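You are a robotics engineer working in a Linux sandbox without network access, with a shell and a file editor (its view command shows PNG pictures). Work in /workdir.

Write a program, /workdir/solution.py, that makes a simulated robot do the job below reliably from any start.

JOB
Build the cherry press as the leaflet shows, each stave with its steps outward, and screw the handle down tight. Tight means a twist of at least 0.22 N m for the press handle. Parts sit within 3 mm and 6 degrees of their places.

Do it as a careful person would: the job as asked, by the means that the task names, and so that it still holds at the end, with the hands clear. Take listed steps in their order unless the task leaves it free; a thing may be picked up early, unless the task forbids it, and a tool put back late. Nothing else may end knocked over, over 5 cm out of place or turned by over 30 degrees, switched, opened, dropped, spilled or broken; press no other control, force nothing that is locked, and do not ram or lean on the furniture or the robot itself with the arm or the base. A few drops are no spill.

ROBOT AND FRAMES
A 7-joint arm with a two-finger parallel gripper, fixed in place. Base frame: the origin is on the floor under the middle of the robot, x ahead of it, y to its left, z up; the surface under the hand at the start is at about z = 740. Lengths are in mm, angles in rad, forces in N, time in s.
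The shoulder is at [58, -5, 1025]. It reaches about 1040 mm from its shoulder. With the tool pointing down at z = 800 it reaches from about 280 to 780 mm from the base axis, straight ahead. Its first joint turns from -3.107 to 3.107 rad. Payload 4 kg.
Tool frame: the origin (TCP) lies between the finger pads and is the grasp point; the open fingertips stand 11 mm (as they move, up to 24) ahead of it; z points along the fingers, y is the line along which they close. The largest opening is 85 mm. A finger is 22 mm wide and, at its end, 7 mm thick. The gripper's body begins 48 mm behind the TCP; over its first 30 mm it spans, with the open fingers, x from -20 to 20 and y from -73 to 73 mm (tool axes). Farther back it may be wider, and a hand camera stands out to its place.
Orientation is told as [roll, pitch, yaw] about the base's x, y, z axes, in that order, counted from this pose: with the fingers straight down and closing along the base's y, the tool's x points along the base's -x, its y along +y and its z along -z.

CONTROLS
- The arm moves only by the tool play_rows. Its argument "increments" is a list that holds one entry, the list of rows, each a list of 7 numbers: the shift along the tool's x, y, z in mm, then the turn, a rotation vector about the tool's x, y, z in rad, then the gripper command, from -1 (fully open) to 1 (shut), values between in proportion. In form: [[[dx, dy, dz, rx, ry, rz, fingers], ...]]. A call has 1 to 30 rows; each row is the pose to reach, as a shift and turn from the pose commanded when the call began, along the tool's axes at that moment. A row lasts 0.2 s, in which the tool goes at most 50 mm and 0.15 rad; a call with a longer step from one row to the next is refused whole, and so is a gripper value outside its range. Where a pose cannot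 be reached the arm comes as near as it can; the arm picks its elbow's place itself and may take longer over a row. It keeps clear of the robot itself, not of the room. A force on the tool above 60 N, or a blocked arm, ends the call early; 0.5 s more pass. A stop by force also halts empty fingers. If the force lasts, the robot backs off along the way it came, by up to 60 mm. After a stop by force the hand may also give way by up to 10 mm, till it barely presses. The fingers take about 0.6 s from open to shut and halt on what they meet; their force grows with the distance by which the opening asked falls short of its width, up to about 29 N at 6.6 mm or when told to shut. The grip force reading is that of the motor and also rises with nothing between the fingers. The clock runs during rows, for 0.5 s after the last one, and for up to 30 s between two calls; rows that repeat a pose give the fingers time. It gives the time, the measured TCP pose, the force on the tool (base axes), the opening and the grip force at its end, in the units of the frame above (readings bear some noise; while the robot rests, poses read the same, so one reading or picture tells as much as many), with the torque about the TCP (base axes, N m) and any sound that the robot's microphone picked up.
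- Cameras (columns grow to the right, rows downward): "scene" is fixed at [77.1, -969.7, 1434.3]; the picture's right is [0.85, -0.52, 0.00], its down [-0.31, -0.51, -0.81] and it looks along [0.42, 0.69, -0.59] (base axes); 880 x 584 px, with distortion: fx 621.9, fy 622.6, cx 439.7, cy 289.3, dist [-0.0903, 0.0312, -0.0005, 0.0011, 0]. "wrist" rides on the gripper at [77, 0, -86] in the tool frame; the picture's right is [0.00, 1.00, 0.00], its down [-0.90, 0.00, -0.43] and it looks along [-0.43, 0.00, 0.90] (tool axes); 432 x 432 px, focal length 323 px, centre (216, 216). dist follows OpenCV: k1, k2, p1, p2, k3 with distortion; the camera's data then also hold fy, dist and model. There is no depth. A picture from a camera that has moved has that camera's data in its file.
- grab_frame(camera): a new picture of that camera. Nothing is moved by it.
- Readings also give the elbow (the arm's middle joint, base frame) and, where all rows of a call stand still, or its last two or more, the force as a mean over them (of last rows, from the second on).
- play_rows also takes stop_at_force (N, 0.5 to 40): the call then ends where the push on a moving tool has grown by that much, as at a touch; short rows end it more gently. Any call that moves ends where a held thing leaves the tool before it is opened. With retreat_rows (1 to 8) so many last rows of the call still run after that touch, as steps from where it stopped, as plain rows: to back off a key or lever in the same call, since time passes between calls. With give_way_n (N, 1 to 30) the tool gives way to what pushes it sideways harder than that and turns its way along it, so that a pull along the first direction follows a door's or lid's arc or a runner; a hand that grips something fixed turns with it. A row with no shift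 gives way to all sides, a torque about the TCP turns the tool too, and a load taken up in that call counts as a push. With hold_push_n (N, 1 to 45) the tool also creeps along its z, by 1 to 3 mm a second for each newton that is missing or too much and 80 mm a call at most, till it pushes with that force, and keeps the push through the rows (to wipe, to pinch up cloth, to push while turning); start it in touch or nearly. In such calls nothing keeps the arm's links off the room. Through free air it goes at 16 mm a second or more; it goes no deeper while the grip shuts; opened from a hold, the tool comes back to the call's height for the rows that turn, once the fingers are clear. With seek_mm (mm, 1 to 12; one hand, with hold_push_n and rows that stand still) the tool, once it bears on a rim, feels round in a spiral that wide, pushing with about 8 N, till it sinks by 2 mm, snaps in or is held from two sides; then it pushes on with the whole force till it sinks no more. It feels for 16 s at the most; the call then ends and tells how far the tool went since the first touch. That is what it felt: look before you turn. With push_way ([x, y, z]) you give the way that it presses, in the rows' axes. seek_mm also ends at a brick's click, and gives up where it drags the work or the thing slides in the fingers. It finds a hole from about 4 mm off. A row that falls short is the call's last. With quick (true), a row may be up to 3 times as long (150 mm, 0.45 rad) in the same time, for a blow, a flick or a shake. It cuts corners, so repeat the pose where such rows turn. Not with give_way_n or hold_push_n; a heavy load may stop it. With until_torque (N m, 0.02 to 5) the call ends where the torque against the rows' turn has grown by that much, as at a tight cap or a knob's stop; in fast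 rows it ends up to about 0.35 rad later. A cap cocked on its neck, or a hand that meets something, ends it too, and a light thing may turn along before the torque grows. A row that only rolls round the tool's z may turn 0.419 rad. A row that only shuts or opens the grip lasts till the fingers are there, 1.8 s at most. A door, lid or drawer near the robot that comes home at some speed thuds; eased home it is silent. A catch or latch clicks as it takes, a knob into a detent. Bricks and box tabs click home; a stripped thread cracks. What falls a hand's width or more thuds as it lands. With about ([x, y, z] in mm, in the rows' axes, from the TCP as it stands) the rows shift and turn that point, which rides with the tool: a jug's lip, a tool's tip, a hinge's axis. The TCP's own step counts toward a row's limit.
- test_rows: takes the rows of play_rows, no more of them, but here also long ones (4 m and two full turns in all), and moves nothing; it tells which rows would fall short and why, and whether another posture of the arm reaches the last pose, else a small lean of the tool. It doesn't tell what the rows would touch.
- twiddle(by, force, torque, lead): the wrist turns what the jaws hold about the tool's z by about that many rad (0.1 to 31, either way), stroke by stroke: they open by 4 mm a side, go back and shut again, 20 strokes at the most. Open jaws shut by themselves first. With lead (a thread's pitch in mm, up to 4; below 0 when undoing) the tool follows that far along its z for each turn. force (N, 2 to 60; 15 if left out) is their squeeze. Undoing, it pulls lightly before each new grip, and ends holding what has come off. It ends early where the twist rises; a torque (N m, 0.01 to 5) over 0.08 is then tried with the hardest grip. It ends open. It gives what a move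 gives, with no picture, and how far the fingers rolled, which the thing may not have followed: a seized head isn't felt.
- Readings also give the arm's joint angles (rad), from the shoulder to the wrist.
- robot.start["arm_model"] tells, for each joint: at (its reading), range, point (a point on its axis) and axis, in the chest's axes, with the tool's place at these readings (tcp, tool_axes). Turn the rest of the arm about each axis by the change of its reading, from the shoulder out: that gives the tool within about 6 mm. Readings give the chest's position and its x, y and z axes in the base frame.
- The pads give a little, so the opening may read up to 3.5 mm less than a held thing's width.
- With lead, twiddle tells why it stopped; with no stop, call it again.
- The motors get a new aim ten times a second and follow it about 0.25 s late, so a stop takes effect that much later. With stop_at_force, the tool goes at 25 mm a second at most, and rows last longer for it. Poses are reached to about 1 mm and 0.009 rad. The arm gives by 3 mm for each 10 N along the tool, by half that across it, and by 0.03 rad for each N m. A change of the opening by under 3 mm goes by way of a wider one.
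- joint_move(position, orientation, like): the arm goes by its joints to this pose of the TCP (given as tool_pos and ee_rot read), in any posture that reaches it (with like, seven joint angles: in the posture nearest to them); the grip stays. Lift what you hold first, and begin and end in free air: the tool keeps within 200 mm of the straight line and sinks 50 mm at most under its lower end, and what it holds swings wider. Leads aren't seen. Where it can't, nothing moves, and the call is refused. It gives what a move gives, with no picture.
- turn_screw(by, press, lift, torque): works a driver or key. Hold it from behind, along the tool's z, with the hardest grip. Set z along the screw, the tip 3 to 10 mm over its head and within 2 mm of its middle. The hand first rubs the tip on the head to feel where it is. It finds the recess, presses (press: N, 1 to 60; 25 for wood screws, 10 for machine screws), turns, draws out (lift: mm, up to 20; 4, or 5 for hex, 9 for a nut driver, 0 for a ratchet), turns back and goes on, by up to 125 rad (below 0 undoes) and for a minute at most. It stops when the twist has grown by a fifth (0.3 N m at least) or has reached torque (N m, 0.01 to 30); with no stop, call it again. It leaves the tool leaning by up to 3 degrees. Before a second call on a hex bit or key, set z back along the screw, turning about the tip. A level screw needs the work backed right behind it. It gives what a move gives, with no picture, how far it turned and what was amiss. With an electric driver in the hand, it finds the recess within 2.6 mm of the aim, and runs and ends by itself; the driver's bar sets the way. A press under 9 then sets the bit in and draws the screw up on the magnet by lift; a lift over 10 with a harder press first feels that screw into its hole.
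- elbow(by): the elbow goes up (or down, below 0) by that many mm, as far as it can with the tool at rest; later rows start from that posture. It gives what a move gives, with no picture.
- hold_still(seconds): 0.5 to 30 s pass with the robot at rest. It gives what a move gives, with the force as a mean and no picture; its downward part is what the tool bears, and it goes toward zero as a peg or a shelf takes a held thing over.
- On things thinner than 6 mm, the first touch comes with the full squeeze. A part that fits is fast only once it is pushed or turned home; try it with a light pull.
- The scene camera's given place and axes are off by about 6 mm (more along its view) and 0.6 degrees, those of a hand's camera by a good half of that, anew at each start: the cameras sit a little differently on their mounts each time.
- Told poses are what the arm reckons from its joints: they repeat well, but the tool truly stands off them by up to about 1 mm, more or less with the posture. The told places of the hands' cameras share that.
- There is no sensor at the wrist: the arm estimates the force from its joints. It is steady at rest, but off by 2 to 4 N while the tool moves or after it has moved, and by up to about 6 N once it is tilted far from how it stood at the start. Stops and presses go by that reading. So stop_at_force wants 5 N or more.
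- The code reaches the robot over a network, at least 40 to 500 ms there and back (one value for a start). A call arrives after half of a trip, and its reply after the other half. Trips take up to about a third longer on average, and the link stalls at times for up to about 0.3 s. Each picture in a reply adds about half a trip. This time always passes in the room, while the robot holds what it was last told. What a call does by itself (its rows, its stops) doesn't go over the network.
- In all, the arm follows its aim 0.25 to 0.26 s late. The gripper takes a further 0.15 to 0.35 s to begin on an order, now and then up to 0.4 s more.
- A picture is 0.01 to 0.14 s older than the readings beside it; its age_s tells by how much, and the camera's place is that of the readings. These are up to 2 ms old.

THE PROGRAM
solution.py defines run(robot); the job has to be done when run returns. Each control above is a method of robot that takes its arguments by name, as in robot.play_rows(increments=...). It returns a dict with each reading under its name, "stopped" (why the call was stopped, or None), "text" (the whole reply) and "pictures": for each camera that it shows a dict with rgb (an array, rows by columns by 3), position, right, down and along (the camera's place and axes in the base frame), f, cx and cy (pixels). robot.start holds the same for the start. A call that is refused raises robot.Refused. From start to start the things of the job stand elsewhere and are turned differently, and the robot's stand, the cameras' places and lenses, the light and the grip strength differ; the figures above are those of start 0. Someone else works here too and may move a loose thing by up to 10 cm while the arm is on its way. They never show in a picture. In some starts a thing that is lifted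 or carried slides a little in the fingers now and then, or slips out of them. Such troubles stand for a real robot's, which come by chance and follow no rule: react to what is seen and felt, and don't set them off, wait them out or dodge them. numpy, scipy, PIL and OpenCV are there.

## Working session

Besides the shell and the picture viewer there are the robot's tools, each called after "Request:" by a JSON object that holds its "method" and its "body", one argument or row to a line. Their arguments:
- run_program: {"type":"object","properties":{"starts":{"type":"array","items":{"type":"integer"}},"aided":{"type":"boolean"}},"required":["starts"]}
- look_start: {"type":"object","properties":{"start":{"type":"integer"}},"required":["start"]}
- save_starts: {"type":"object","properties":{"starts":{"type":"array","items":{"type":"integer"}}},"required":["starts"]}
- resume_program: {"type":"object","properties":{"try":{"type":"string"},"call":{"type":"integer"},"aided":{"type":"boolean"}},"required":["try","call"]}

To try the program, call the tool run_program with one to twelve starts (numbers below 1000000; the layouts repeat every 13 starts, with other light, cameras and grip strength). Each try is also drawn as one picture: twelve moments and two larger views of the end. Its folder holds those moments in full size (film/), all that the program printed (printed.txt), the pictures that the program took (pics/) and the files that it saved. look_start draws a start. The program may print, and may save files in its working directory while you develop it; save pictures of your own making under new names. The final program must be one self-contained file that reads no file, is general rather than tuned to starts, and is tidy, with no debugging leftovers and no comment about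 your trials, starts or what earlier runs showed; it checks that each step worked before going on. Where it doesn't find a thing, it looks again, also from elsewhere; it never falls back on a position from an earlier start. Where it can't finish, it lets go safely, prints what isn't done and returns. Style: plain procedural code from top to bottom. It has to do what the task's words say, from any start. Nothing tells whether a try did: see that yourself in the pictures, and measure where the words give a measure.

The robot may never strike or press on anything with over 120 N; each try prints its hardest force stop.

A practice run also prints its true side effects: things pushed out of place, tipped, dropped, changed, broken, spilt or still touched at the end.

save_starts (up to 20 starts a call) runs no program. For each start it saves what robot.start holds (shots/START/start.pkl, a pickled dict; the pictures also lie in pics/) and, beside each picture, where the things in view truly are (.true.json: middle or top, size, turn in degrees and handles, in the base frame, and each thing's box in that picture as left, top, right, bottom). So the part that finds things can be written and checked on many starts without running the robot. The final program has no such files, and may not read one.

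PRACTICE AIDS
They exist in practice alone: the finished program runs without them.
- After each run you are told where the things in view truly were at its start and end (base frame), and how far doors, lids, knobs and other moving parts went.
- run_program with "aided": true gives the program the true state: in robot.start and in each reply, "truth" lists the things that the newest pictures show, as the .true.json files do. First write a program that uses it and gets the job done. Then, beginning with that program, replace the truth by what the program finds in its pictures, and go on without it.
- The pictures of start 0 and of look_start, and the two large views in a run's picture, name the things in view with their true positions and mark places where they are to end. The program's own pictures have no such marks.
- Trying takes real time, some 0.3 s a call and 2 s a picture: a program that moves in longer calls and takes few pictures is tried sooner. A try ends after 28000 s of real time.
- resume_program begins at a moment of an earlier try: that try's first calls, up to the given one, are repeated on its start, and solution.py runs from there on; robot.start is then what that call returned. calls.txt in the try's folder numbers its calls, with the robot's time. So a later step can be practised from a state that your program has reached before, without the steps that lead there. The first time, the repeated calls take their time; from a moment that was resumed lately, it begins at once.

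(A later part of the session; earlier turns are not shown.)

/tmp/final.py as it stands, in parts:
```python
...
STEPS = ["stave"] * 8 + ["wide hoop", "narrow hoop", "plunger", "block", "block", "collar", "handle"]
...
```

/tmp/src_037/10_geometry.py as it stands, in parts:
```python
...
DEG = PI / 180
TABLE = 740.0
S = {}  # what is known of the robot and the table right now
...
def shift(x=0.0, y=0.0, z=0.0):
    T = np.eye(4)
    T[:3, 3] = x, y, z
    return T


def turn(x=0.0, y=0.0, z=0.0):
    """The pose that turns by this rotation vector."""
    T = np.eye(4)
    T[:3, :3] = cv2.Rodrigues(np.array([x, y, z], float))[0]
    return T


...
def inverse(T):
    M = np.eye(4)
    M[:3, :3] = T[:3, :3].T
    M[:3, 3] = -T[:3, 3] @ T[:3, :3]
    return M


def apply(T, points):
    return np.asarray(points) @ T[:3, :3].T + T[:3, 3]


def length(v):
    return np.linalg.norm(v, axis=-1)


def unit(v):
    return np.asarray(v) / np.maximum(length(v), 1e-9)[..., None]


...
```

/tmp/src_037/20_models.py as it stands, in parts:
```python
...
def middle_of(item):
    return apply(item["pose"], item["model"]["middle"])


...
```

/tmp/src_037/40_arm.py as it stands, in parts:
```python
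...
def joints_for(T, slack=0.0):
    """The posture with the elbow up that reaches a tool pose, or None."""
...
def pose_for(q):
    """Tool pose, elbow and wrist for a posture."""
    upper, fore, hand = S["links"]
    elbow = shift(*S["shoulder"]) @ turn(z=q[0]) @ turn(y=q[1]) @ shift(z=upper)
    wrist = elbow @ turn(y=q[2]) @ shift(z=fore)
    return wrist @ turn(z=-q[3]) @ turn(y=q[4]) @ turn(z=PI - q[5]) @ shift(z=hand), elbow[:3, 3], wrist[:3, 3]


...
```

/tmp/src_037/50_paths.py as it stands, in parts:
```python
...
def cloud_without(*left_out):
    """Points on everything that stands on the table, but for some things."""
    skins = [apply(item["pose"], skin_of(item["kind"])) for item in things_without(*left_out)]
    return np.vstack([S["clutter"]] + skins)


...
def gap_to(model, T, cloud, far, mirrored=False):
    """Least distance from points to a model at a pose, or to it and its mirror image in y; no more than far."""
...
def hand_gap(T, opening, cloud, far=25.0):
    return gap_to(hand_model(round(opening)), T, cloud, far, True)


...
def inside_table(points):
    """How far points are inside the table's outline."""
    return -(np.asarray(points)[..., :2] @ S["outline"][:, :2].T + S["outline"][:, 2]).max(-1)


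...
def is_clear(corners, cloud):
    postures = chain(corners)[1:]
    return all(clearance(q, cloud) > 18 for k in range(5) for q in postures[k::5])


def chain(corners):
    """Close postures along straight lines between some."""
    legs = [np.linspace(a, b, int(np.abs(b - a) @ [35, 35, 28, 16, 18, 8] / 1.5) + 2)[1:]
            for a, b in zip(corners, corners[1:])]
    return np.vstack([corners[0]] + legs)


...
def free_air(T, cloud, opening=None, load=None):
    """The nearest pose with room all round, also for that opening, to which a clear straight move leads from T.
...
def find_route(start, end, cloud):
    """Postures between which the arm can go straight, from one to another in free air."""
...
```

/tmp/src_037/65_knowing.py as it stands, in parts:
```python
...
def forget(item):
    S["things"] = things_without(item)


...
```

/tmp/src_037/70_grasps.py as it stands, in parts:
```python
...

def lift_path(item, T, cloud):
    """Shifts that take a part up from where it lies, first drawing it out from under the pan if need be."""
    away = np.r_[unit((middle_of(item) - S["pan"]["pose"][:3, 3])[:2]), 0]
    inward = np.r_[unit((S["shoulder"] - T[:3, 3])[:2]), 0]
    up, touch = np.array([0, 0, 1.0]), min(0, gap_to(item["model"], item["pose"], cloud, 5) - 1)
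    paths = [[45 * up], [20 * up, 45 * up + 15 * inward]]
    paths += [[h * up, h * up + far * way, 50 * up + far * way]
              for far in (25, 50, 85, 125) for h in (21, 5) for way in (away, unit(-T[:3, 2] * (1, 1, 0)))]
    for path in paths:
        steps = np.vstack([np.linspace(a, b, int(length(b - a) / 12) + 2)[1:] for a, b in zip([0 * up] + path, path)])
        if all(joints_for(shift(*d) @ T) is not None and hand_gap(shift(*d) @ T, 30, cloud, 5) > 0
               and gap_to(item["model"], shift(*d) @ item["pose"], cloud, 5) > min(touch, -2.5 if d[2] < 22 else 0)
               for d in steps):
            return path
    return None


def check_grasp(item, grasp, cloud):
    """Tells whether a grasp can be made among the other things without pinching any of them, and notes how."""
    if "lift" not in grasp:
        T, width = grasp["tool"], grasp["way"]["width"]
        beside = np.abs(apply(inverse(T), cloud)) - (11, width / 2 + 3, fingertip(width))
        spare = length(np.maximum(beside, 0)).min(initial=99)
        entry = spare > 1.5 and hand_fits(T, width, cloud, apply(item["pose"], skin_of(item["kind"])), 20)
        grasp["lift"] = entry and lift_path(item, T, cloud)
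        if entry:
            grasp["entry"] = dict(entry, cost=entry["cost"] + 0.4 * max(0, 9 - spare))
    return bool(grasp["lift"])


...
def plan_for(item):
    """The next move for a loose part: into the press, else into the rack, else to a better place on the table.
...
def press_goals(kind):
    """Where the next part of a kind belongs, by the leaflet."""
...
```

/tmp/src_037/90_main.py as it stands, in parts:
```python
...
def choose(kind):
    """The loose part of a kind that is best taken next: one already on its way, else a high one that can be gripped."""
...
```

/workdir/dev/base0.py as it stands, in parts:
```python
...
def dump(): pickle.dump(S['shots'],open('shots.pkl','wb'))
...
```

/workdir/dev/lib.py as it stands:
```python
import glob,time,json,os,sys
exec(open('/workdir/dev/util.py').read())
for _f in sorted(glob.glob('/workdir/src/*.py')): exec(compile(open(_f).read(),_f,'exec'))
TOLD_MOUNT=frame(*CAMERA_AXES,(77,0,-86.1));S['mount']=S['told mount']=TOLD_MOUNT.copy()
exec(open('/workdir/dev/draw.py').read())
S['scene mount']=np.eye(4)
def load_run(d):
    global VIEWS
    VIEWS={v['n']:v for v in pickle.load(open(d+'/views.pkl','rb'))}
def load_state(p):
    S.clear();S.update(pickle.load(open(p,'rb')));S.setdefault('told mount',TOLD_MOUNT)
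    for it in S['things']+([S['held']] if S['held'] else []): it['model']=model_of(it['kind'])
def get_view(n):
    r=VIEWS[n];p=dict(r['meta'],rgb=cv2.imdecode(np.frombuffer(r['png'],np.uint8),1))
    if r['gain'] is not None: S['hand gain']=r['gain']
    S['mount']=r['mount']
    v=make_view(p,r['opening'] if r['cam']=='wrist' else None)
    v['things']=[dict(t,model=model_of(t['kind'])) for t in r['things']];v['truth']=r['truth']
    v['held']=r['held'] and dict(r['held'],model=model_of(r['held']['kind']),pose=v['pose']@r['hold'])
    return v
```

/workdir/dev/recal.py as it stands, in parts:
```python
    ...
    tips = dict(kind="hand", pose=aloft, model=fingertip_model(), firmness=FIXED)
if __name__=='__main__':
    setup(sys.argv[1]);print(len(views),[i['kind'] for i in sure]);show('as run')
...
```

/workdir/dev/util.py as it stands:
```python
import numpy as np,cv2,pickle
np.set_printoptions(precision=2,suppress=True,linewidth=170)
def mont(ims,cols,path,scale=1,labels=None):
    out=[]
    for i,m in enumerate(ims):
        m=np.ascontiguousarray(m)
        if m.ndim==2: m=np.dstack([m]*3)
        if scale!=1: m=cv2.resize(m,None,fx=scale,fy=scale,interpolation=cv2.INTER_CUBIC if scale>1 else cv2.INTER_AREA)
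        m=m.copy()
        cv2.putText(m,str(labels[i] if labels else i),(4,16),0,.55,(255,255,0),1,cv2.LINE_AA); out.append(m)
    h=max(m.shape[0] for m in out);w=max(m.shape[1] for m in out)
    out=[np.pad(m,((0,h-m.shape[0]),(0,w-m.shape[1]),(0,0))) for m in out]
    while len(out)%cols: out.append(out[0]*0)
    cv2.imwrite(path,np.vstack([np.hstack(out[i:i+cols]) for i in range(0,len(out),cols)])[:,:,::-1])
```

```bash
cd /workdir; cat /tmp/seq.py; cat src/50_paths.py
```

```text
import json,glob,numpy as np,cv2,sys
d=sys.argv[1]
fs=sorted(glob.glob(f'{d}/pics/*_wrist.png'),key=lambda f:int(f.split('/')[-1].split('_')[0]))
calls=[l.split() for l in open(d+'/calls.txt') if 'grab_frame' in l]
print(len(fs),len(calls))
fs=fs[-len(calls):]
t0,t1=float(sys.argv[2]),float(sys.argv[3]);ims=[]
for f,c in zip(fs,calls):
    if t0<=float(c[1])<=t1:
        im=cv2.resize(cv2.imread(f),None,fx=.5,fy=.5,interpolation=cv2.INTER_AREA);cv2.putText(im,f"{f.split('/')[-1].split('_')[0]} c{c[0]} {float(c[1]):.0f}s",(3,14),0,.45,(0,0,255),1);ims.append(im)
n=8
while len(ims)%n: ims.append(ims[0]*0)
cv2.imwrite('v/seq.png',np.vstack([np.hstack(ims[k:k+n]) for k in range(0,len(ims),n)]));print(len(ims))

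# ---------------------------------------------------------------- keeping clear

def cloud_without(*left_out):
    """Points on everything that stands on the table, but for some things."""
    skins = [apply(item["pose"], skin_of(item["kind"])) for item in things_without(*left_out)]
    return np.vstack([S["clutter"]] + skins)


def things_without(*left_out):
    return [item for item in S["things"] if all(item is not other for other in left_out)]


def gap_to(model, T, cloud, far, mirrored=False):
    """Least distance from points to a model at a pose, or to it and its mirror image in y; no more than far."""
    local = T[:3, :3].T @ cloud.T - (T[:3, 3] @ T[:3, :3])[:, None]
    if mirrored:
        local[1] = np.abs(local[1])
    for k in (2, 0, 1):
        local = local[:, (local[k] > model["low"][k] - far) & (local[k] < model["high"][k] + far)]
    return min(far, distance_to(model, local.T).min()) if local.size else far


def lowest(model, T):
    """Height of a model's lowest point over the table."""
    return (model["hull"] @ T[2, :3]).min() + T[2, 3] - TABLE


def hand_gap(T, opening, cloud, far=25.0):
    return gap_to(hand_model(round(opening)), T, cloud, far, True)


def hand_height(T, opening):
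    model = hand_model(round(opening))
    return min(lowest(model, T), lowest(model, T @ np.diag([1, -1, 1, 1])))


def arm_gap(q, cloud):
    """Least distance of the forearm from the table and from what stands high on it."""
    _, elbow, wrist = pose_for(q)
    high = cloud[cloud[:, 2] > min(elbow[2], wrist[2]) - 90] - wrist
    share = np.clip(high @ (elbow - wrist) / S["links"][1] ** 2, 0, 1)
    return min(length(high - share[:, None] * (elbow - wrist)).min(initial=999), wrist[2] - TABLE) - 65


def clearance(q, cloud, load=None):
    """Least distance of the arm, the hand and what it holds from everything else, up to 25 mm.

    Height over the table counts for less, so that they also pass over a part that has been moved unseen.
    A load (opening, model, hold) stands in for what is held now. A part whose hold is unsure may hang down.
    """
    T = pose_for(q)[0]
    opening, model, hold = load or (S["opening"], S["held"] and S["held"]["model"], S.get("in hand"))
    gaps = [hand_gap(T, opening, cloud), 0.43 * hand_height(T, opening), arm_gap(q, cloud)]
    if model:
        gaps += [gap_to(model, T @ hold, cloud, 25.0), 0.5 * lowest(model, T @ hold)]
    if model and not load and S["held"].get("unsure"):
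        hanging = T[:3, 3] - (0, 0, length(apply(hold, model["middle"])))
        gaps.append(length(cloud - hanging).min() - model["radius"])
    return min(gaps)


def inside_table(points):
    """How far points are inside the table's outline."""
    return -(np.asarray(points)[..., :2] @ S["outline"][:, :2].T + S["outline"][:, 2]).max(-1)


def raised(q, height, cloud):
    """A posture that holds the tool so much higher, as far aside as a clear way there takes; in a list, if any."""
    T = pose_for(q)[0]
    offsets = sorted(itertools.product((0, -40, -80, 60, -130, -200, 120, -280), (0, 70, -70, 140, -140)), key=length)
    for outward, aside in offsets:
        higher = joints_for(shift(*apply(turn(z=q[0]), (outward, aside, height))) @ T, 0.04)
        if higher is not None and np.abs(higher - q).max() < 1.8 and is_clear([q, higher], cloud):
            return [higher]
    return []


def is_clear(corners, cloud):
    postures = chain(corners)[1:]
    return all(clearance(q, cloud) > 18 for k in range(5) for q in postures[k::5])


def chain(corners):
    """Close postures along straight lines between some."""
    legs = [np.linspace(a, b, int(np.abs(b - a) @ [35, 35, 28, 16, 18, 8] / 1.5) + 2)[1:]
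            for a, b in zip(corners, corners[1:])]
    return np.vstack([corners[0]] + legs)


def route_cost(corners):
    """Short routes are best, and those that carry a part low, over the table and not over the press."""
    postures = chain(corners)
    cost = len(postures) + 3.0 * len(corners)
    if S["held"]:
        places = np.array([apply(pose_for(q)[0] @ S["in hand"], S["held"]["model"]["middle"]) for q in postures[::3]])
        cost += 20 * np.sum(inside_table(places) < 40) + np.sum(places[:, 2] - TABLE) / 150
        cost += 20 * np.sum(ramp(length(places[:, :2] - S["pan"]["pose"][:2, 3]), 190, 110))
    return cost


def free_air(T, cloud, opening=None, load=None):
    """The nearest pose with room all round, also for that opening, to which a clear straight move leads from T.

    For a load that is only thought of, any such pose will do. A part that may be caught goes straight up if it can.
    """
    def room_at(P, slack):
        q = joints_for(P, slack)
        return -999 if q is None else clearance(q, cloud, load)

    def can_open(P):
        return opening is None or min(hand_gap(P, opening, cloud), hand_height(P, opening)) > 10

    first, up, back = room_at(T, 0.5), np.array([0, 0, 1.0]), -T[:3, 2]
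    if first > 23 and can_open(T):
        return T
    sides = [up + share * turn(z=k * PI / 4)[:3, 0] for share in (0.5, 1.5, 6) for k in range(8)]
    best, caught = (np.inf, None), S["held"] and not load and first < 3
    for way in map(unit, [up, up + back, back] + sides):
        cost = 0
        for far in range(8, 240 if caught else 180, 8):
            P = shift(*far * way) @ T
            room = room_at(P, 0.06 + 0.04 * leniency() if load else 0.1)
            cost += 32 - room
            if room < min(0.7 * first, first - 1.5) or cost > best[0]:
                break
            if room > 23 and can_open(P):
                best = cost, P
                break
        if (load or caught) and best[1] is not None:
            break
    return best[1]


def back_out(opening=None):
    """Takes the hand into free air, and there sets the fingers if an opening is given."""
    cloud = cloud_without()
    out = free_air(S["aim"], cloud, opening)
    if out is None:
        report("no way out")
        out = shift(z=60) @ S["aim"] @ shift(z=-40)
    clear = out is S["aim"] or glide(out, 0.45) or not S["reply"]["stopped"] and clearance(posture_now(), cloud) > 15
    if opening is not None and abs(opening - S["opening"]) > 1:
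        set_fingers(opening)
    return clear


def find_route(start, end, cloud):
    """Postures between which the arm can go straight, from one to another in free air."""
    if not S["held"] and is_clear([start, end], cloud):
        return [start, end]
    ups, downs = ([[]] + [raised(q, height, cloud) for height in (50, 110, 190, 290)] for q in (start, end))
    routes = [[start, *up, *down, end] for up in ups for down in downs]
    for up, down in zip(ups, downs):
        a, b = (up or [start])[0], (down or [end])[0]
        for outward, height in ((0, 0), (90, 0), (-90, 0), (-170, 0), (0, 60), (-90, 150)):
            half = pose_for((a + b) / 2)[0]
            half[:3, 3] = (pose_for(a)[0][:3, 3] + pose_for(b)[0][:3, 3]) / 2
            middle = joints_for(shift(*outward * unit(half[:2, 3]), height) @ half)
            if middle is not None:
                routes.append([start, *up, middle, *down, end])
    return next((corners for corners in sorted(routes, key=route_cost) if is_clear(corners, cloud)), None)


def swing_to(q):
    """Goes straight to a posture by the joints. Tells whether it got there, or None if that is refused."""
    T = pose_for(q)[0]
    angles = Rotation.from_matrix((T @ DOWN)[:3, :3]).as_euler("xyz")
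    try:
        note(S["robot"].joint_move(position=T[:3, 3].tolist(), orientation=angles.tolist(),
                                   like=np.insert(q, 2, 0).tolist()))
    except S["robot"].Refused as why:
        report("refused", str(why)[:200])
        return None
    arrived = not S["reply"]["stopped"] and difference(S["tool"], T)[0] < 3
    S["aim"] = T if arrived else S["tool"]
    return arrived


def go_leg(a, b):
    """Goes from one posture to another. Long legs go by the joints, because rows would let the elbow wander."""
    if np.abs(b - a)[[0, 3, 5]].max() < 0.3:
        return play(paced([S["aim"]] + [pose_for(q)[0] for q in chain([a, b])[1:]], 0.8))
    first, half, last = (pose_for(q)[0][:3, 3] for q in (a, (a + b) / 2, b))
    straight = length(half - (first + last) / 2) < 150 and half[2] > min(first[2], last[2]) - 25
    arrived = swing_to(b) if straight and np.abs(b - a).max() < 2.4 else None
    return go_leg(a, (a + b) / 2) and go_leg((a + b) / 2, b) if arrived is None else arrived


def posture_now():
    q = joints_for(S["tool"], 0.5)
    if q is None:
        return joints_now()
    return joints_now() + wrap(q - joints_now())


def travel(T):
    """Takes the tool to a pose by a clear route. Tells whether it got there."""
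    cloud = cloud_without()
    entry = free_air(T, cloud)
    if entry is None or not back_out():
        report("no entry", entry is None)
        return False
    corners = find_route(posture_now(), joints_for(entry, 0.5), cloud)
    if corners is None:
        report("no route")
        return False
    return all(go_leg(a, b) for a, b in zip(corners, corners[1:])) and (entry is T or glide(T, 0.45))


# ---------------------------------------------------------------- choosing views

def share_in_sight(points, eye, others):
    return np.mean(trace(others, eye, points - eye)[0] > 0.98)


def look_at(points, distance, slant, earlier=(), ignore=(), twist=0.0):
    """Takes a picture of some points from about that distance and that slant, unlike the earlier views.

    With twist, the hand is also to be turned unlike in those. Gives None where no view is to be had.
    """
    points = np.atleast_2d(points)
    target, here, options = points.mean(0), posture_now(), []
    old_ways = [unit(camera_of(view)[:3, 3] - target) for view in earlier]
    others = [item for item in things_without(*ignore) if apply(item["pose"], item["model"]["hull"])[:, 2].max() > 795]
    to_tool = turn(x=-0.08) @ inverse(S["mount"])
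    for lean, side in [(0, 0)] + list(itertools.product((14, 27, 40, 52), range(0, 360, 30))):
        way = turn(-lean * DEG * np.sin(side * DEG), lean * DEG * np.cos(side * DEG))
        cost = abs(lean - slant) / 22 + sum(6 * max(0, 1 - length(way[:3, 2] - old) / 0.6) for old in old_ways)
        cost += 8 * (1 - share_in_sight(points, target + distance * way[:3, 2], others))
        for extra, roll in itertools.product((0, 50, 110, 200), range(0, 360, 30)):
            T = shift(*target) @ way @ shift(z=distance + extra) @ turn(z=roll * DEG) @ DOWN @ to_tool
            q = joints_for(T)
            if q is not None:
                alike = sum(max(0, 1 - difference(T, view["pose"])[1] / 1.5) for view in earlier) if twist else 0
                options.append((cost + extra / 45 + strain(q) + 0.5 * length(q - here) + twist * alike, T, q))
    cloud, tries = cloud_without(), 0
    for _, T, q in sorted(options, key=lambda option: option[0]):
        if clearance(q, cloud) >= 25 and hand_height(T, S["opening"]) > 60:
            if travel(T):
                view = snapshot()
                return dict(view, carried=[thing(S["held"]["kind"], view["pose"] @ S["in hand"])] if S["held"] else [])
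            tries += 1
            if tries == 3:
                break
    return None
```

```bash
cd /workdir; cat src/40_arm.py; ls runs/038_start223/film runs/038_start230/film
```

```text
# ---------------------------------------------------------------- the arm

JOINT_LOW = np.array([-2.6, -0.9, 0.16, -2.7, 0.28, -2.97])  # joints 1, 2, 4, 5, 6, 7; joint 3 stays at zero
JOINT_HIGH = np.array([2.6, 1.75, 2.42, 2.7, 1.97, 2.97])
DOWN = frame((-1, 0, 0), (0, 1, 0), (0, 0, -1))


def learn_arm(start):
    points = np.array(start["arm_model"]["point"] + [start["arm_model"]["tcp"]]) + start["chest position"]
    S["shoulder"] = np.r_[points[0, :2], points[1, 2]]
    S["links"] = length(points[[3, 5, 7]] - points[[1, 3, 5]])


def joints_for(T, slack=0.0):
    """The posture with the elbow up that reaches a tool pose, or None."""
    upper, fore, hand = S["links"]
    wrist = T[:3, 3] - hand * T[:3, 2] - S["shoulder"]
    cosine = (wrist @ wrist - upper ** 2 - fore ** 2) / (2 * upper * fore)
    if abs(cosine) >= 1 or np.hypot(*wrist[:2]) < 170 - 200 * slack:
        return None
    elbow, base = np.arccos(cosine), heading(wrist)
    lift = np.arctan2(np.hypot(*wrist[:2]), wrist[2]) - np.arctan2(fore * np.sin(elbow), upper + fore * cosine)
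    M = (turn(z=base) @ turn(y=lift + elbow))[:3, :3].T @ T[:3, :3]
    q = np.array([base, lift, elbow, -heading(M[:, 2]), np.arccos(np.clip(M[2, 2], -1, 1)), heading(M[2])])
    return q if np.all((q > JOINT_LOW - slack) & (q < JOINT_HIGH + slack)) else None


def pose_for(q):
    """Tool pose, elbow and wrist for a posture."""
    upper, fore, hand = S["links"]
    elbow = shift(*S["shoulder"]) @ turn(z=q[0]) @ turn(y=q[1]) @ shift(z=upper)
    wrist = elbow @ turn(y=q[2]) @ shift(z=fore)
    return wrist @ turn(z=-q[3]) @ turn(y=q[4]) @ turn(z=PI - q[5]) @ shift(z=hand), elbow[:3, 3], wrist[:3, 3]


def strain(q):
    """Grows as a posture nears the end of a joint."""
    return np.sum(np.maximum(0, 1 - np.minimum(q - JOINT_LOW, JOINT_HIGH - q) / 0.3) ** 2)


def joints_now():
    return np.delete(S["reply"]["joint angles"], 2)


def note(reply):
    T = shift(*reply["tool_pos"])
    T[:3, :3] = Rotation.from_euler("xyz", reply["ee_rot"]).as_matrix()
    S.update(reply=reply, tool=T @ DOWN, opening=reply["grip_width"])
    return reply


def play(poses, **options):
    """Takes the tool through poses, one to a row. Tells whether it got to the end unhindered."""
    for first in range(0, len(poses), 30):
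        steps = [inverse(S["aim"]) @ T for T in poses[first:first + 30]]
        rows = [[*map(float, D[:3, 3]), *map(float, rotation_vector(D)), S["fingers"]] for D in steps]
        reply = note(S["robot"].play_rows(increments=[rows], **options))
        S["aim"] = poses[first + len(rows) - 1]
        gap, angle = difference(S["tool"], S["aim"])
        if reply["stopped"] or gap > 3 + 0.6 * length(reply["force"]) or angle > 0.03 + 0.05 * length(reply["moment"]):
            S["aim"] = S["tool"]
            return False
    return True


def paced(poses, speed=1.0):
    """Rows along a fine chain of poses, starting and ending gently."""
    effort = [max(gap / 43, angle / 0.118, 1e-6) for gap, angle in map(difference, poses, poses[1:])]
    done = np.r_[0, np.cumsum(effort)] / speed
    for count in itertools.count(1):
        steps = np.minimum(1, 0.35 * np.minimum(np.arange(count) + 1, count - np.arange(count)))
        if steps.sum() >= done[-1]:
            break
    rows = []
    for place in np.interp(np.cumsum(steps) / steps.sum() * done[-1], done, np.arange(len(poses))):
        k = min(int(place), len(poses) - 2)
        D = inverse(poses[k]) @ poses[k + 1]
        rows.append(poses[k] @ shift(*D[:3, 3] * (place - k)) @ turn(*rotation_vector(D) * (place - k)))
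    return rows


def glide(T, speed=1.0, **options):
    """A straight move of the tool."""
    return play(paced([S["aim"], T], speed), **options)


def aim_fingers(opening):
    S["fingers"] = float(np.clip(1 - opening / 42.5, -1, 1))


def set_fingers(opening):
    aim_fingers(opening)
    play([S["aim"]] * 2)


def snapshot():
    view = make_view(S["robot"].grab_frame(camera="wrist")["pictures"]["wrist"], S["opening"])
    S["tool"] = view["pose"]
    return view


def scene_view():
    return make_view(S["robot"].grab_frame(camera="scene")["pictures"]["scene"])

runs/038_start223/film:
00_0s.png
01_49s.png
02_130s.png
03_236s.png
04_366s.png
05_568s.png
06_867s.png
07_1071s.png
08_1318s.png
09_1623s.png
10_1982s.png
11_2374s.png

runs/038_start230/film:
00_0s.png
01_52s.png
02_116s.png
03_212s.png
04_334s.png
05_520s.png
06_716s.png
07_986s.png
08_1226s.png
09_1463s.png
10_1669s.png
11_1999s.png
```

```bash
cd /workdir; cat > /tmp/seq3.py <<'E'
import json,glob,numpy as np,cv2,sys
d=sys.argv[1]
fs=sorted(glob.glob(f'{d}/pics/*.png'),key=lambda f:int(f.split('/')[-1].split('_')[0]))
calls=[l.split() for l in open(d+'/calls.txt') if 'grab_frame' in l]
print(len(fs),len(calls))
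fs=fs[-len(calls):]
t0,t1=float(sys.argv[2]),float(sys.argv[3]);ims=[];W=int(sys.argv[4]) if len(sys.argv)>4 else 180
for f,c in zip(fs,calls):
    if t0<=float(c[1])<=t1:
        im=cv2.resize(cv2.imread(f),(W,W),interpolation=cv2.INTER_AREA);cv2.putText(im,f"{f.split('/')[-1].split('_')[0]} c{c[0]} {float(c[1]):.0f}s",(3,14),0,.45,(0,0,255),1)
        m=json.load(open(f[:-3]+'json'));dn,al=np.array(m['down']),np.array(m['along'])
        x=-.9*dn-.43*al;z=-.43*dn+.9*al;p=np.array(m['position'])-77*x+86*z
        cv2.putText(im,"%d %d %d"%tuple(p),(3,W-5),0,.45,(0,255,255),1);ims.append(im)
n=1620//W
while len(ims)%n: ims.append(ims[0]*0)
cv2.imwrite('v/seq.png',np.vstack([np.hstack(ims[k:k+n]) for k in range(0,len(ims),n)]));print(len(ims))
E
for s in 223 230; do ls runs/038_start$s/pics | grep "scene.png"; done | tr '\n' ' '; python3 /tmp/seq3.py runs/038_start230 1290 1470
```

```text
000_scene.png 028_scene.png 943_scene.png 984_scene.png 000_scene.png 027_scene.png 707_scene.png 755_scene.png 811_scene.png 294 292
36
```

View /workdir/v/seq.png

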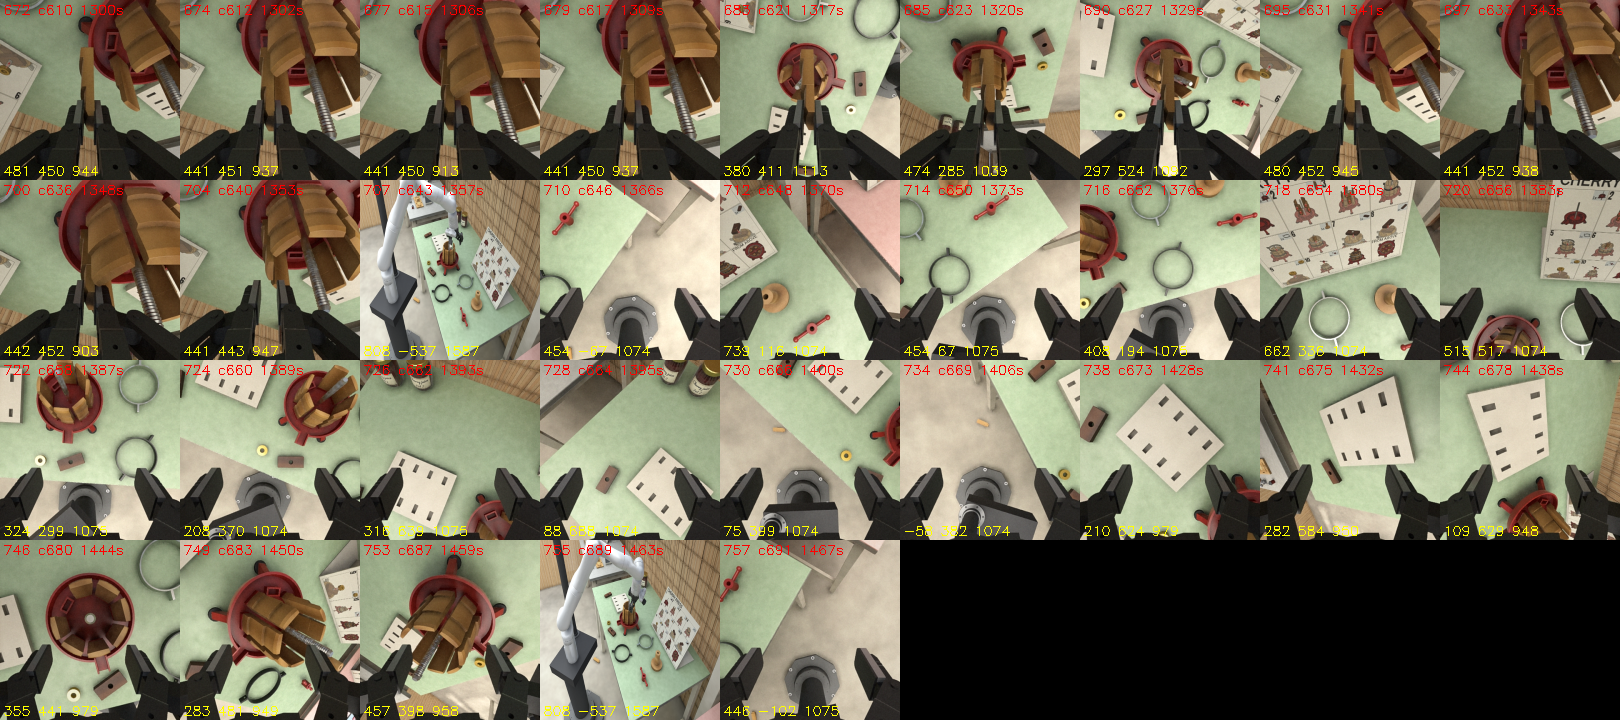

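```bash
cd /workdir; cat > /tmp/pos.py <<'E'
import json,glob,numpy as np,sys
d=sys.argv[1]
fs=sorted(glob.glob(f'{d}/pics/*.png'),key=lambda f:int(f.split('/')[-1].split('_')[0]))
calls=[l.split() for l in open(d+'/calls.txt') if 'grab_frame' in l]
fs=fs[-len(calls):];o=[]
for f,c in zip(fs,calls):
    m=json.load(open(f[:-3]+'json'));dn,al=np.array(m['down']),np.array(m['along'])
    x=-.9*dn-.43*al;z=-.43*dn+.9*al;p=np.array(m['position'])-77*x+86*z
    if np.hypot(p[0]-float(sys.argv[2]),p[1]-float(sys.argv[3]))<float(sys.argv[4]) and p[2]<860: o.append("%ds(%d %d %d)"%(float(c[1]),*p))
print(' '.join(o))
E
python3 /tmp/pos.py runs/038_start230 82 452 160; python3 /tmp/pos.py runs/038_start223 326 260 80
```

```text
154s(10 583 855) 173s(10 532 809) 181s(3 546 812) 265s(88 475 855) 269s(142 448 840) 278s(82 444 811) 307s(49 463 855) 311s(107 446 851) 321s(69 439 812) 490s(168 555 857) 493s(110 565 849) 512s(119 574 812) 520s(125 571 812) 656s(165 482 857) 660s(149 526 849) 681s(148 515 809) 688s(158 504 812) 769s(228 489 848) 799s(78 519 823) 801s(78 519 791) 805s(78 520 767) 813s(97 516 857) 817s(42 532 838) 833s(137 553 809) 841s(124 545 812)
1827s(353 225 855) 1840s(326 259 810) 1849s(326 260 810)
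```

```bash
cd /workdir; python3 /tmp/seq3.py runs/038_start230 260 365 200; cp v/seq.png v/a.png; python3 /tmp/seq3.py runs/038_start223 1815 1890 200;  python3 -c "
import cv2,numpy as np
cv2.imwrite('v/seq.png',np.vstack([cv2.imread('v/a.png'),cv2.imread('v/seq.png')]))"; awk '$2>270 && $2<345' runs/038_start230/calls.txt | tr '\n' ';'; echo;  awk '$2>1835 && $2<1875' runs/038_start223/calls.txt | tr '\n' ';'
```

```text
294 292
16
354 352
16
121 274.0 s play_rows;122 276.9 s joint_move;123 278.2 s play_rows;124 278.6 s grab_frame;125 281.9 s play_rows;126 283.6 s play_rows;127 285.7 s play_rows;128 286.8 s play_rows;129 289.3 s play_rows;130 291.9 s play_rows;131 292.3 s grab_frame;132 295.7 s play_rows;133 298.4 s play_rows;134 298.8 s grab_frame;135 302.1 s joint_move;136 302.4 s grab_frame;137 307.2 s joint_move;138 307.6 s grab_frame;139 310.7 s joint_move;140 311.1 s grab_frame;141 315.6 s play_rows;142 319.8 s joint_move;143 321.1 s play_rows;144 321.4 s grab_frame;145 324.8 s play_rows;146 326.4 s play_rows;147 328.5 s play_rows;148 329.6 s play_rows;149 331.7 s play_rows;150 334.3 s play_rows;151 334.7 s grab_frame;152 338.5 s play_rows;153 341.7 s play_rows;154 342.1 s grab_frame;
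851 1839.0 s joint_move;852 1840.4 s play_rows;853 1840.8 s grab_frame;854 1844.3 s play_rows;855 1846.7 s play_rows;856 1848.9 s play_rows;857 1849.3 s grab_frame;858 1851.0 s play_rows;859 1853.9 s play_rows;860 1855.8 s play_rows;861 1858.0 s joint_move;862 1858.5 s grab_frame;863 1861.4 s joint_move;864 1861.8 s grab_frame;865 1866.3 s joint_move;866 1866.8 s grab_frame;867 1870.4 s joint_move;868 1872.8 s play_rows;869 1873.2 s grab_frame;
```

View /workdir/v/seq.png

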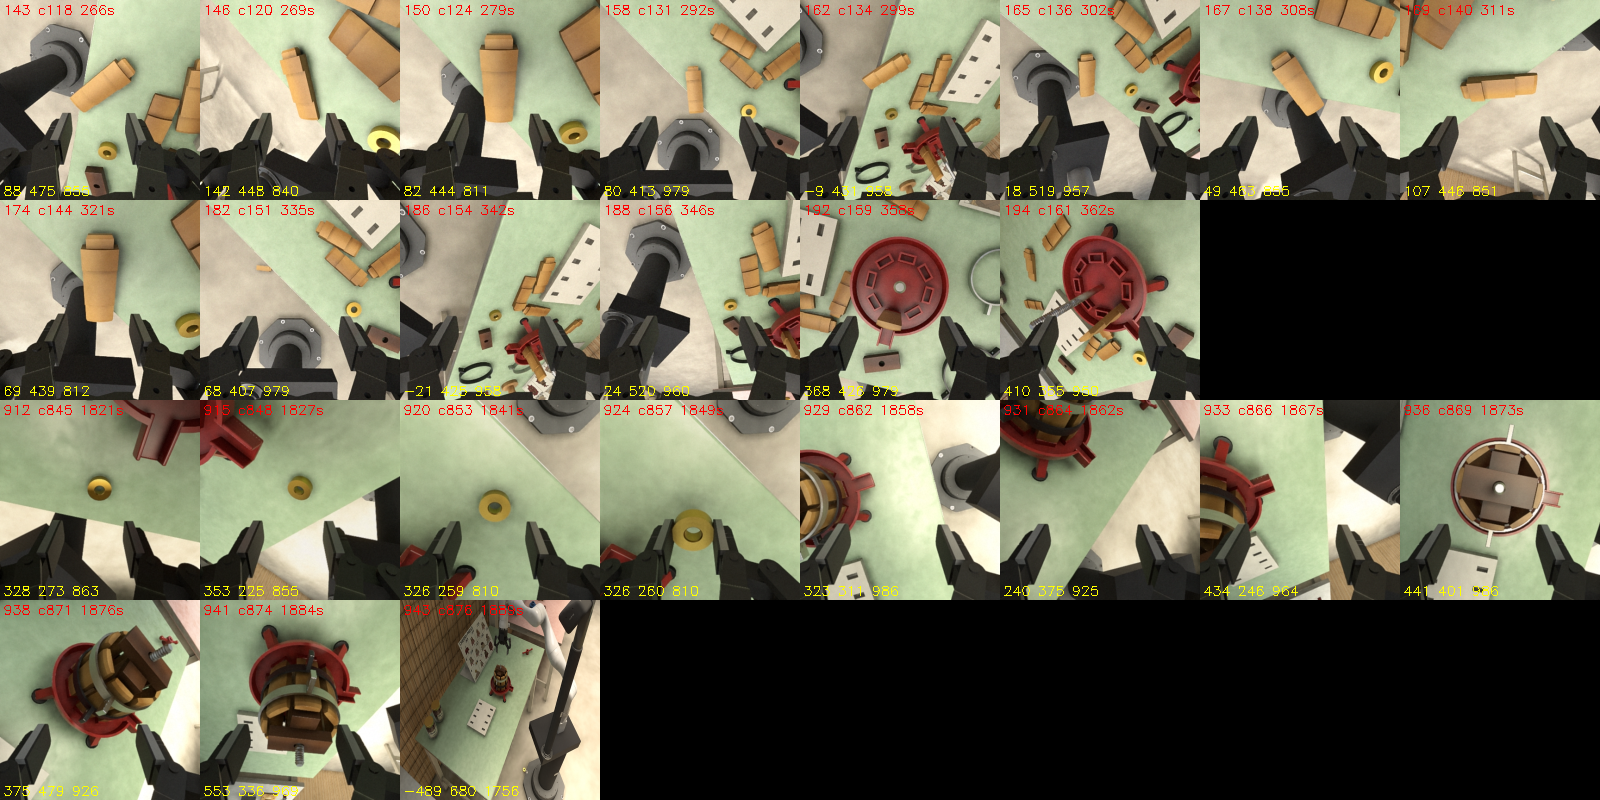

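```bash
cd /workdir; python3 - <<'E'
import glob,re,numpy as np,collections
R=collections.defaultdict(list)
for f in sorted(glob.glob('runs/0[0-3]*/log.txt')):
    L=open(f).read().split('\n')
    for i,l in enumerate(L):
        m=re.search(r'The (.*) slipped',l)
        if m:
            for k in L[i+1:i+14]:
                r=re.search(r'recover (.*?) \[(.*?)\] (.*)',k)
                if r:
                    p=np.array(r[2].split(),float);a=re.search(r'at\[(.*?)\]',r[3])
                    R[m[1]].append((int(p[2]-740), int(np.hypot(*(np.array(a[1].split(),float)-p)[:2])) if a else None));break
for k,v in R.items(): print(k,sorted(v,key=lambda x:x[0]))
E
grep -n "def map_table" -A32 src/60_finding.py
```

```text
319:def map_table(views):
320-    corners = cv2.boxPoints(cv2.minAreaRect(table_points(views).astype(np.float32))).astype(float)
321-    S["outline"], S["table middle"] = ConvexHull(corners).equations, corners.mean(0)
322-    S["table half"] = np.abs(corners - corners.mean(0)).max()
323-
324-
325-def map_clutter(views):
326-    """Points on the tall things that are not part of the kit, on fences around the table, and on the robot's stand."""
327-    grid = grid_over(S["table middle"], S["table half"] + 260, 10, 4)
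328-    free, strange = np.zeros((2, *grid.shape[:2]), bool)
329-    greens = [cv2.erode(colour_map(view, "green"), np.ones((3, 3))) for view in views]
330-    for view, green in zip(views, greens):
331-        pixels, seen = project(view, grid)
332-        free |= seen & (sample(green, pixels) > 0.9)
333-        strange |= seen & (sample(cover(view, S["things"] + fingers_in(view), 4).astype(np.float32), pixels) == 0)
334-    kit = np.vstack([apply(item["pose"], skin_of(item["kind"]))[::5, :2] for item in S["things"]])
335-    strange &= cKDTree(kit).query(grid[..., :2], distance_upper_bound=15)[0] > 14
336-    labels = ndimage.label(ndimage.binary_opening(strange & ~free & (inside_table(grid) > 25), np.ones((4, 4))))[0]
337-    columns = grid[labels > 0][:, None] + np.arange(0, 300, 10)[:, None] * [0, 0, 1]
338-    solid = np.ones(columns.shape[:2], bool)
339-    for view, green in zip(views, greens if len(columns) else []):
340-        pixels, seen = project(view, columns)
341-        solid &= ~(seen & (sample(green, pixels) > 0.9))
342-    block = np.zeros((*labels.shape, solid.shape[1]), bool)
343-    block[labels > 0] = np.logical_and.accumulate(solid, 1)
344-    block &= np.isin(labels, labels[block[..., 7]])[..., None]
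345-    row, column, level = np.nonzero(block & ~ndimage.binary_erosion(block, border_value=1))
346-    beyond = grid[::2, ::2, :2] @ S["outline"][:, :2].T + S["outline"][:, 2]
347-    front = S["outline"][:, 2].argmax()
348-    margin = np.where(S["outline"][:, :2] @ S["outline"][front, :2] < -0.5, 0, 220)
349-    beyond = np.delete(beyond - margin, front, -1).max(-1) + 999 * (beyond[..., front] > 0)
350-    fence = grid[::2, ::2][np.abs(beyond - 10) < 10][:, None] + np.arange(0, 500, 25)[:, None] * [0, 0, 1]
351-    stand = lathe([(140, z) for z in np.arange(TABLE, TABLE + 200, 25)], 40)
```

```bash
cd /workdir; python3 - <<'E'
import glob,re,numpy as np,collections
R=collections.defaultdict(list)
for f in sorted(glob.glob('runs/0[0-3]*/log.txt')):
    L=open(f).read().split('\n');armed=False
    for k in L:
        if 'pregrasp' in k: armed=True
        if 'checkpoint' in k: armed=False
        r=re.search(r'recover (.*?) \[(.*?)\] (.*)',k)
        if r and armed:
            armed=False
            p=np.array(r[2].split(),float);a=re.search(r'at\[(.*?)\]',r[3])
            R[r[1]].append((int(p[2]-740), int(np.hypot(*(np.array(a[1].split(),float)-p)[:2])) if a else None))
for k,v in R.items(): print(k,' '.join('%s:%s'%x for x in sorted(v,key=lambda x:x[0])))
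E
python3 - <<'E'
exec(open('/workdir/dev/lib.py').read())
seen=set()
for d in sorted(glob.glob('runs/0[12]*_start*'),reverse=True):
    n=int(d.split('start')[1])%13;fs=sorted(glob.glob(d+'/state_*.pkl'))
    if n in seen or not fs or int(fs[0][-8:-4])>120: continue
    seen.add(n);load_state(fs[0])
    print(n,fs[0][5:],(S['outline'][:,2]).round(),' '.join('%s%d'%(it['kind'][:2],inside_table(middle_of(it))) for it in S['things']))
E
```

```text
stave 33:1 50:16 53:1 53:1 53:4 53:16 53:0 53:5 53:2 53:0 54:25 54:2 54:15 54:16 54:5 54:5 54:11 54:4 54:8 61:15 61:28 62:14 63:1 64:64 65:137 65:33 65:6 69:15 71:49 78:68 83:12 85:84 96:56 96:53 97:52 100:83 102:37 103:115 103:97 104:51 105:77 106:0 107:190 108:113 111:54 133:69 153:148 161:134 161:176 172:77 172:24 172:7 182:122 198:82 205:144 212:2 213:64 235:126 259:24 330:219
plunger 94:20 95:15 95:7 95:10 99:0 104:15 288:93
collar 50:2 265:28
wide hoop 51:1 251:7
block 53:6
handle 61:17 61:23
10 028_start192/state_0058.pkl [-296. -968.  253. -981.] pa271 ra267 pl245 wi119 na325 ha110 bl123 bl84 st179 st106 st18 st264 st283 st22 st61 st244 co104
9 028_start191/state_0062.pkl [  344.  -581.  -676. -1064.] pa243 ra279 pl220 wi101 na334 ha175 bl167 bl76 st228 st291 st208 st35 st277 st161 st130 st55 co74
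7 028_start189/state_0062.pkl [ -424. -1004.   297.  -841.] pa298 ra272 pl206 wi95 na289 ha211 bl149 bl136 st32 st23 st101 st308 st178 st36 st288 st316 co69
6 028_start188/state_0060.pkl [ -580. -1068.   354.  -686.] pa232 ra265 pl104 wi128 na335 ha114 bl100 bl81 st194 st339 st129 st71 st237 st247 st169 st331 co25
5 028_start187/state_0061.pkl [  304.  -629.  -629. -1011.] pa240 ra265 pl176 wi113 na305 ha102 bl124 bl112 st286 st245 st77 st44 st253 st149 st309 st265 co93
4 028_start186/state_0062.pkl [-680. -960.  250. -570.] pa242 ra269 pl120 wi117 na318 ha106 bl71 bl78 st160 st249 st260 st210 st150 st72 st229 st292 co47
3 028_start185/state_0062.pkl [ -424. -1018.   304.  -834.] pa232 ra253 pl248 wi110 na317 ha127 bl101 bl62 st158 st28 st146 st319 st80 st262 st295 st189 co59
2 028_start184/state_0060.pkl [ -594. -1068.   354.  -679.] pa234 ra290 pl209 wi119 na296 ha147 bl127 bl52 st255 st158 st317 st341 st17 st289 st19 st83 co60
1 028_start183/state_0060.pkl [ -600. -1180.   450.  -680.] pa239 ra269 pl250 wi118 na314 ha117 bl62 bl99 st17 st222 st186 st272 st267 st130 st127 st198 co50
0 028_start182/state_0062.pkl [  350.  -790.  -480. -1070.] pa242 ra303 pl209 wi84 na295 ha120 bl141 bl37 st231 st298 st73 st134 st115 st239 st104 st286 co61
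12 028_start181/state_0064.pkl [ -530. -1110.   403.  -721.] pa263 ra266 pl140 wi96 na278 ha136 bl64 bl92 st225 st73 st208 st36 st31 st249 st156 st142 co38
11 028_start180/state_0062.pkl [ -481. -1018.   304.  -778.] pa227 ra265 pl163 wi169 na333 ha110 bl59 bl69 st298 st156 st320 st306 st202 st131 st189 st303 co62
8 022_start151/state_0041.pkl [ -488. -1069.   350.  -779.] pa298 ra280 pl155 wi182 na333 ha164 bl57 bl110 st156 st132 st75 st129 st262 st48 st44 st145 co142
```

```bash
cd /workdir; cat > /tmp/routes.py <<'E'
import sys,multiprocessing as mp
src=open('/workdir/dev/lib.py').read().replace('/workdir/src',sys.argv[1]);exec(src)
def states():
    seen={}
    for d in sorted(glob.glob('/workdir/runs/0[12]*_start*'),reverse=True):
        n=int(d.split('start')[1])%13;fs=sorted(glob.glob(d+'/state_*.pkl'))
        if n in seen or not fs or int(fs[0][-8:-4])>120: continue
        seen[n]=fs[0]
    return sorted(seen.items())
def job(a):
    n,f=a;load_state(f);out=[]
    for kind in STEPS:
        item=choose(kind)
        for move in range(5):
            S['held']=None
            plan=plan_for(item)
            if plan is None: break
            g=plan['grasp'];T=g['tool'];forget(item);t0=time.time()
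            S.update({'held':item,'way':g['way'],'in hand':g['hold'],'opening':g['way']['width']})
            cloud=cloud_without();tg=plan['goal']
            Ts=[T]+[shift(*d)@T for d in g['lift']]
            o=free_air(Ts[-1],cloud);H=shift(z=tg['drop']+25)@tg['pose']@inverse(g['hold']);e=free_air(H,cloud)
            c=o is not None and e is not None and find_route(joints_for(o,.5),joints_for(e,.5),cloud)
            if c:
                Ts+=[pose_for(q)[0] for q in chain(c)]+[H]
                P=np.array([apply(X@g['hold'],item['model']['middle']) for X in Ts]);s=np.r_[0,np.cumsum(length(np.diff(P,axis=0)))]
                u=np.arange(0,s[-1],3.);P=np.c_[[np.interp(u,s,P[:,k]) for k in range(3)]].T
                r=np.minimum(1,np.exp(-inside_table(P)/(0.35*(P[:,2]-TABLE))))
                over=(length(P[:,:2]-S['pan']['pose'][:2,3])<115).sum()*3
                out.append((n,kind,s[-1],r.sum()*3,r.max(),over,len(c),time.time()-t0,len(g['lift']),inside_table(P[0]),len(chain(c))))
            else: print('no route',n,kind)
            S['held']=None;item['pose']=tg['pose'];S['things'].append(item);item['moved']=True
            if tg['fixture'] is S['pan']: item['seat']=tg['seat'];break
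        if 'seat' not in item:
            tg=press_goals(kind)[0];item.update(seat=tg['seat'],pose=tg['pose'])
    return out
if __name__=='__main__':
    R=sum(mp.Pool(min(13,os.cpu_count())).map(job,states(),1),[])
    for k in dict.fromkeys(STEPS):
        A=np.array([r[2:] for r in R if r[1]==k])
        print('%-12s n%3d len %4.0f risk %5.1f (max %4.0f) peak %.2f/%.2f over %3.0f corners %.1f cpu %.1f/%.1f steps %.0f'%(k,len(A),A[:,0].mean(),A[:,1].mean(),A[:,1].max(),A[:,2].mean(),A[:,2].max(),A[:,3].mean(),A[:,4].mean(),A[:,5].mean(),A[:,5].max(),A[:,8].mean()))
    pickle.dump(R,open('/tmp/routes.pkl','wb'))
E
nproc; time OMP_NUM_THREADS=1 OPENBLAS_NUM_THREADS=1 python3 /tmp/routes.py /tmp/src_037; grep -n "def ramp" -A4 src/*.py
```

```text
2
stave        n224 len  537 risk  27.8 (max  340) peak 0.13/0.84 over  86 corners 3.5 cpu 0.3/0.8 steps 60
wide hoop    n 14 len  610 risk  74.8 (max  117) peak 0.36/0.63 over 171 corners 3.1 cpu 0.2/0.3 steps 52
narrow hoop  n 16 len  528 risk  16.2 (max   45) peak 0.06/0.22 over 142 corners 2.8 cpu 0.3/0.3 steps 40
plunger      n 14 len  609 risk  43.2 (max  213) peak 0.15/0.60 over 113 corners 3.1 cpu 0.2/0.3 steps 48
block        n 26 len  635 risk 110.4 (max  250) peak 0.42/0.74 over 128 corners 3.3 cpu 0.2/0.3 steps 57
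collar       n 13 len  534 risk 107.4 (max  256) peak 0.46/0.67 over 128 corners 3.1 cpu 0.2/0.3 steps 53
handle       n 16 len  533 risk  31.0 (max   92) peak 0.13/0.41 over  95 corners 2.8 cpu 0.2/0.3 steps 42
src/60_finding.py:17:def ramp(value, low, high):
src/60_finding.py-18-    return np.clip((value - low) / (high - low), 0, 1)
src/60_finding.py-19-
src/60_finding.py-20-
src/60_finding.py-21-def colour_map(view, name):
real	4m0.249s
user	7m6.029s
sys	0m0.265s
```

```bash
cd /workdir; python3 - <<'E'
p='src/50_paths.py';s=open(p).read()
s=s.replace('''def raised(q, height, cloud):''','''def from_edge(point):
    """The level direction that leads away from the table's nearest edge."""
    return -np.r_[S["outline"][(S["outline"] @ np.r_[point[:2], 1]).argmax(), :2], 0]


def drawn_in(q, cloud):
    """Postures to which a part held near the table's edge can be brought in from there without going much higher."""
    T, postures = pose_for(q)[0], []
    place = apply(T @ S["in hand"], S["held"]["model"]["middle"])
    for angle in (0, 30, -30, 55, -55) if inside_table(place) < 160 else ():
        way = apply(turn(z=angle * DEG), from_edge(place)) * (220 - inside_table(place))
        ends = (joints_for(shift(*share * way) @ shift(z=rise) @ T, 0.04) for share in (1, 0.6) for rise in (0, 25))
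        postures += itertools.islice((end for end in ends if end is not None and is_clear([q, end], cloud)), 1)
    return postures


def raised(q, height, cloud):''')
s=s.replace('''    """Short routes are best, and those that carry a part low, over the table and not over the press."""''','''    """Short routes are best, and those that carry a part low, well inside the table and not over the press."""''')
s=s.replace('''        cost += 20 * np.sum(inside_table(places) < 40) + np.sum(places[:, 2] - TABLE) / 150
''','''        heights = np.maximum(places[:, 2] - TABLE, 40)
        cost += 50 * np.sum(np.exp(-3 * np.maximum(inside_table(places), -10) / heights)) + heights.sum() / 150
''')
s=s.replace('''    return next((corners for corners in sorted(routes, key=route_cost)''','''    for low in drawn_in(start, cloud) if S["held"] else []:
        ups = [[]] + [raised(low, height, cloud) for height in (50, 110, 190)]
        routes += [[start, low, *up, *down, end] for up in ups for down in downs[:3]]
    return next((corners for corners in sorted(routes, key=route_cost)''')
open(p,'w').write(s)
p='src/70_grasps.py';s=open(p).read()
a=s.index('def lift_path');b=s.index('def check_grasp')
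s=s[:a]+'''def lift_path(item, T, width, cloud):
    """Shifts that take a part up, drawing it in from the table's edge or out from under the pan if need be."""
    place = middle_of(item)
    away = np.r_[unit((place - S["pan"]["pose"][:3, 3])[:2]), 0]
    inward = np.r_[unit((S["shoulder"] - T[:3, 3])[:2]), 0]
    up, touch = np.array([0, 0, 1.0]), min(0, gap_to(item["model"], item["pose"], cloud, 5) - 1)

    def is_free(path, room):
        steps = np.vstack([np.linspace(a, b, int(length(b - a) / 12) + 2)[1:] for a, b in zip([0 * up] + path, path)])
        return all(joints_for(shift(*d) @ T) is not None and hand_gap(shift(*d) @ T, width, cloud, 9) > room
                   and gap_to(item["model"], shift(*d) @ item["pose"], cloud, 9)
                   > (room or min(touch, -2.5 if d[2] < 22 else 0)) for d in steps)

    draw = from_edge(place) * min(45, 80 - inside_table(place))
    draws = [apply(turn(z=angle * DEG), draw) for angle in (0, 40, -40) if inside_table(place) < 60]
    drawn = [[h * up, (h + 5) * up + way, 45 * up + 1.3 * way] for h in (5, 14, 23) for way in draws]
    paths = [[45 * up], [20 * up, 45 * up + 15 * inward]]
    paths += [[h * up, h * up + far * way, 50 * up + far * way]
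              for far in (25, 50, 85, 125) for h in (21, 5) for way in (away, unit(-T[:3, 2] * (1, 1, 0)))]
    return next((path for choice, room in ((drawn, 4), (paths, 0)) for path in choice if is_free(path, room)), None)


'''+s[b:]
s=s.replace('lift_path(item, T, cloud)','lift_path(item, T, width, cloud)')
open(p,'w').write(s)
E
grep -n "lift_path\|\"lift\"" src/*.py; time OMP_NUM_THREADS=1 OPENBLAS_NUM_THREADS=1 python3 /tmp/routes.py /workdir/src; python3 -c "
import pickle,collections
R=pickle.load(open('/tmp/routes.pkl','rb'))
print(collections.Counter((r[1],r[8]) for r in R if r[9]<60))"
```

```text
src/70_grasps.py:108:def lift_path(item, T, width, cloud):
src/70_grasps.py:132:    if "lift" not in grasp:
src/70_grasps.py:137:        grasp["lift"] = entry and lift_path(item, T, width, cloud)
src/70_grasps.py:140:    return bool(grasp["lift"])
src/80_skills.py:150:            play(paced([S["aim"]] + [shift(*step) @ S["aim"] for step in grasp["lift"]], 0.3))
stave        n224 len  523 risk  15.1 (max  120) peak 0.07/0.70 over  93 corners 3.6 cpu 0.4/1.4 steps 59
wide hoop    n 14 len  591 risk  46.5 (max   95) peak 0.22/0.55 over 182 corners 3.8 cpu 0.5/0.7 steps 51
narrow hoop  n 16 len  510 risk  14.2 (max   45) peak 0.06/0.22 over 141 corners 2.8 cpu 0.3/0.5 steps 39
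plunger      n 14 len  598 risk  28.3 (max   63) peak 0.10/0.19 over 111 corners 3.2 cpu 0.4/0.7 steps 48
block        n 26 len  631 risk  26.5 (max  107) peak 0.11/0.52 over 125 corners 4.0 cpu 0.5/0.8 steps 55
collar       n 13 len  602 risk  27.3 (max   38) peak 0.14/0.17 over 116 corners 3.9 cpu 0.4/0.5 steps 55
handle       n 16 len  516 risk  20.6 (max   48) peak 0.08/0.21 over  94 corners 2.9 cpu 0.5/0.7 steps 42
Counter({('stave', 3): 13, ('collar', 3): 5, ('block', 3): 4, ('stave', 1): 3})
real	4m30.729s
user	7m56.704s
sys	0m0.287s
```

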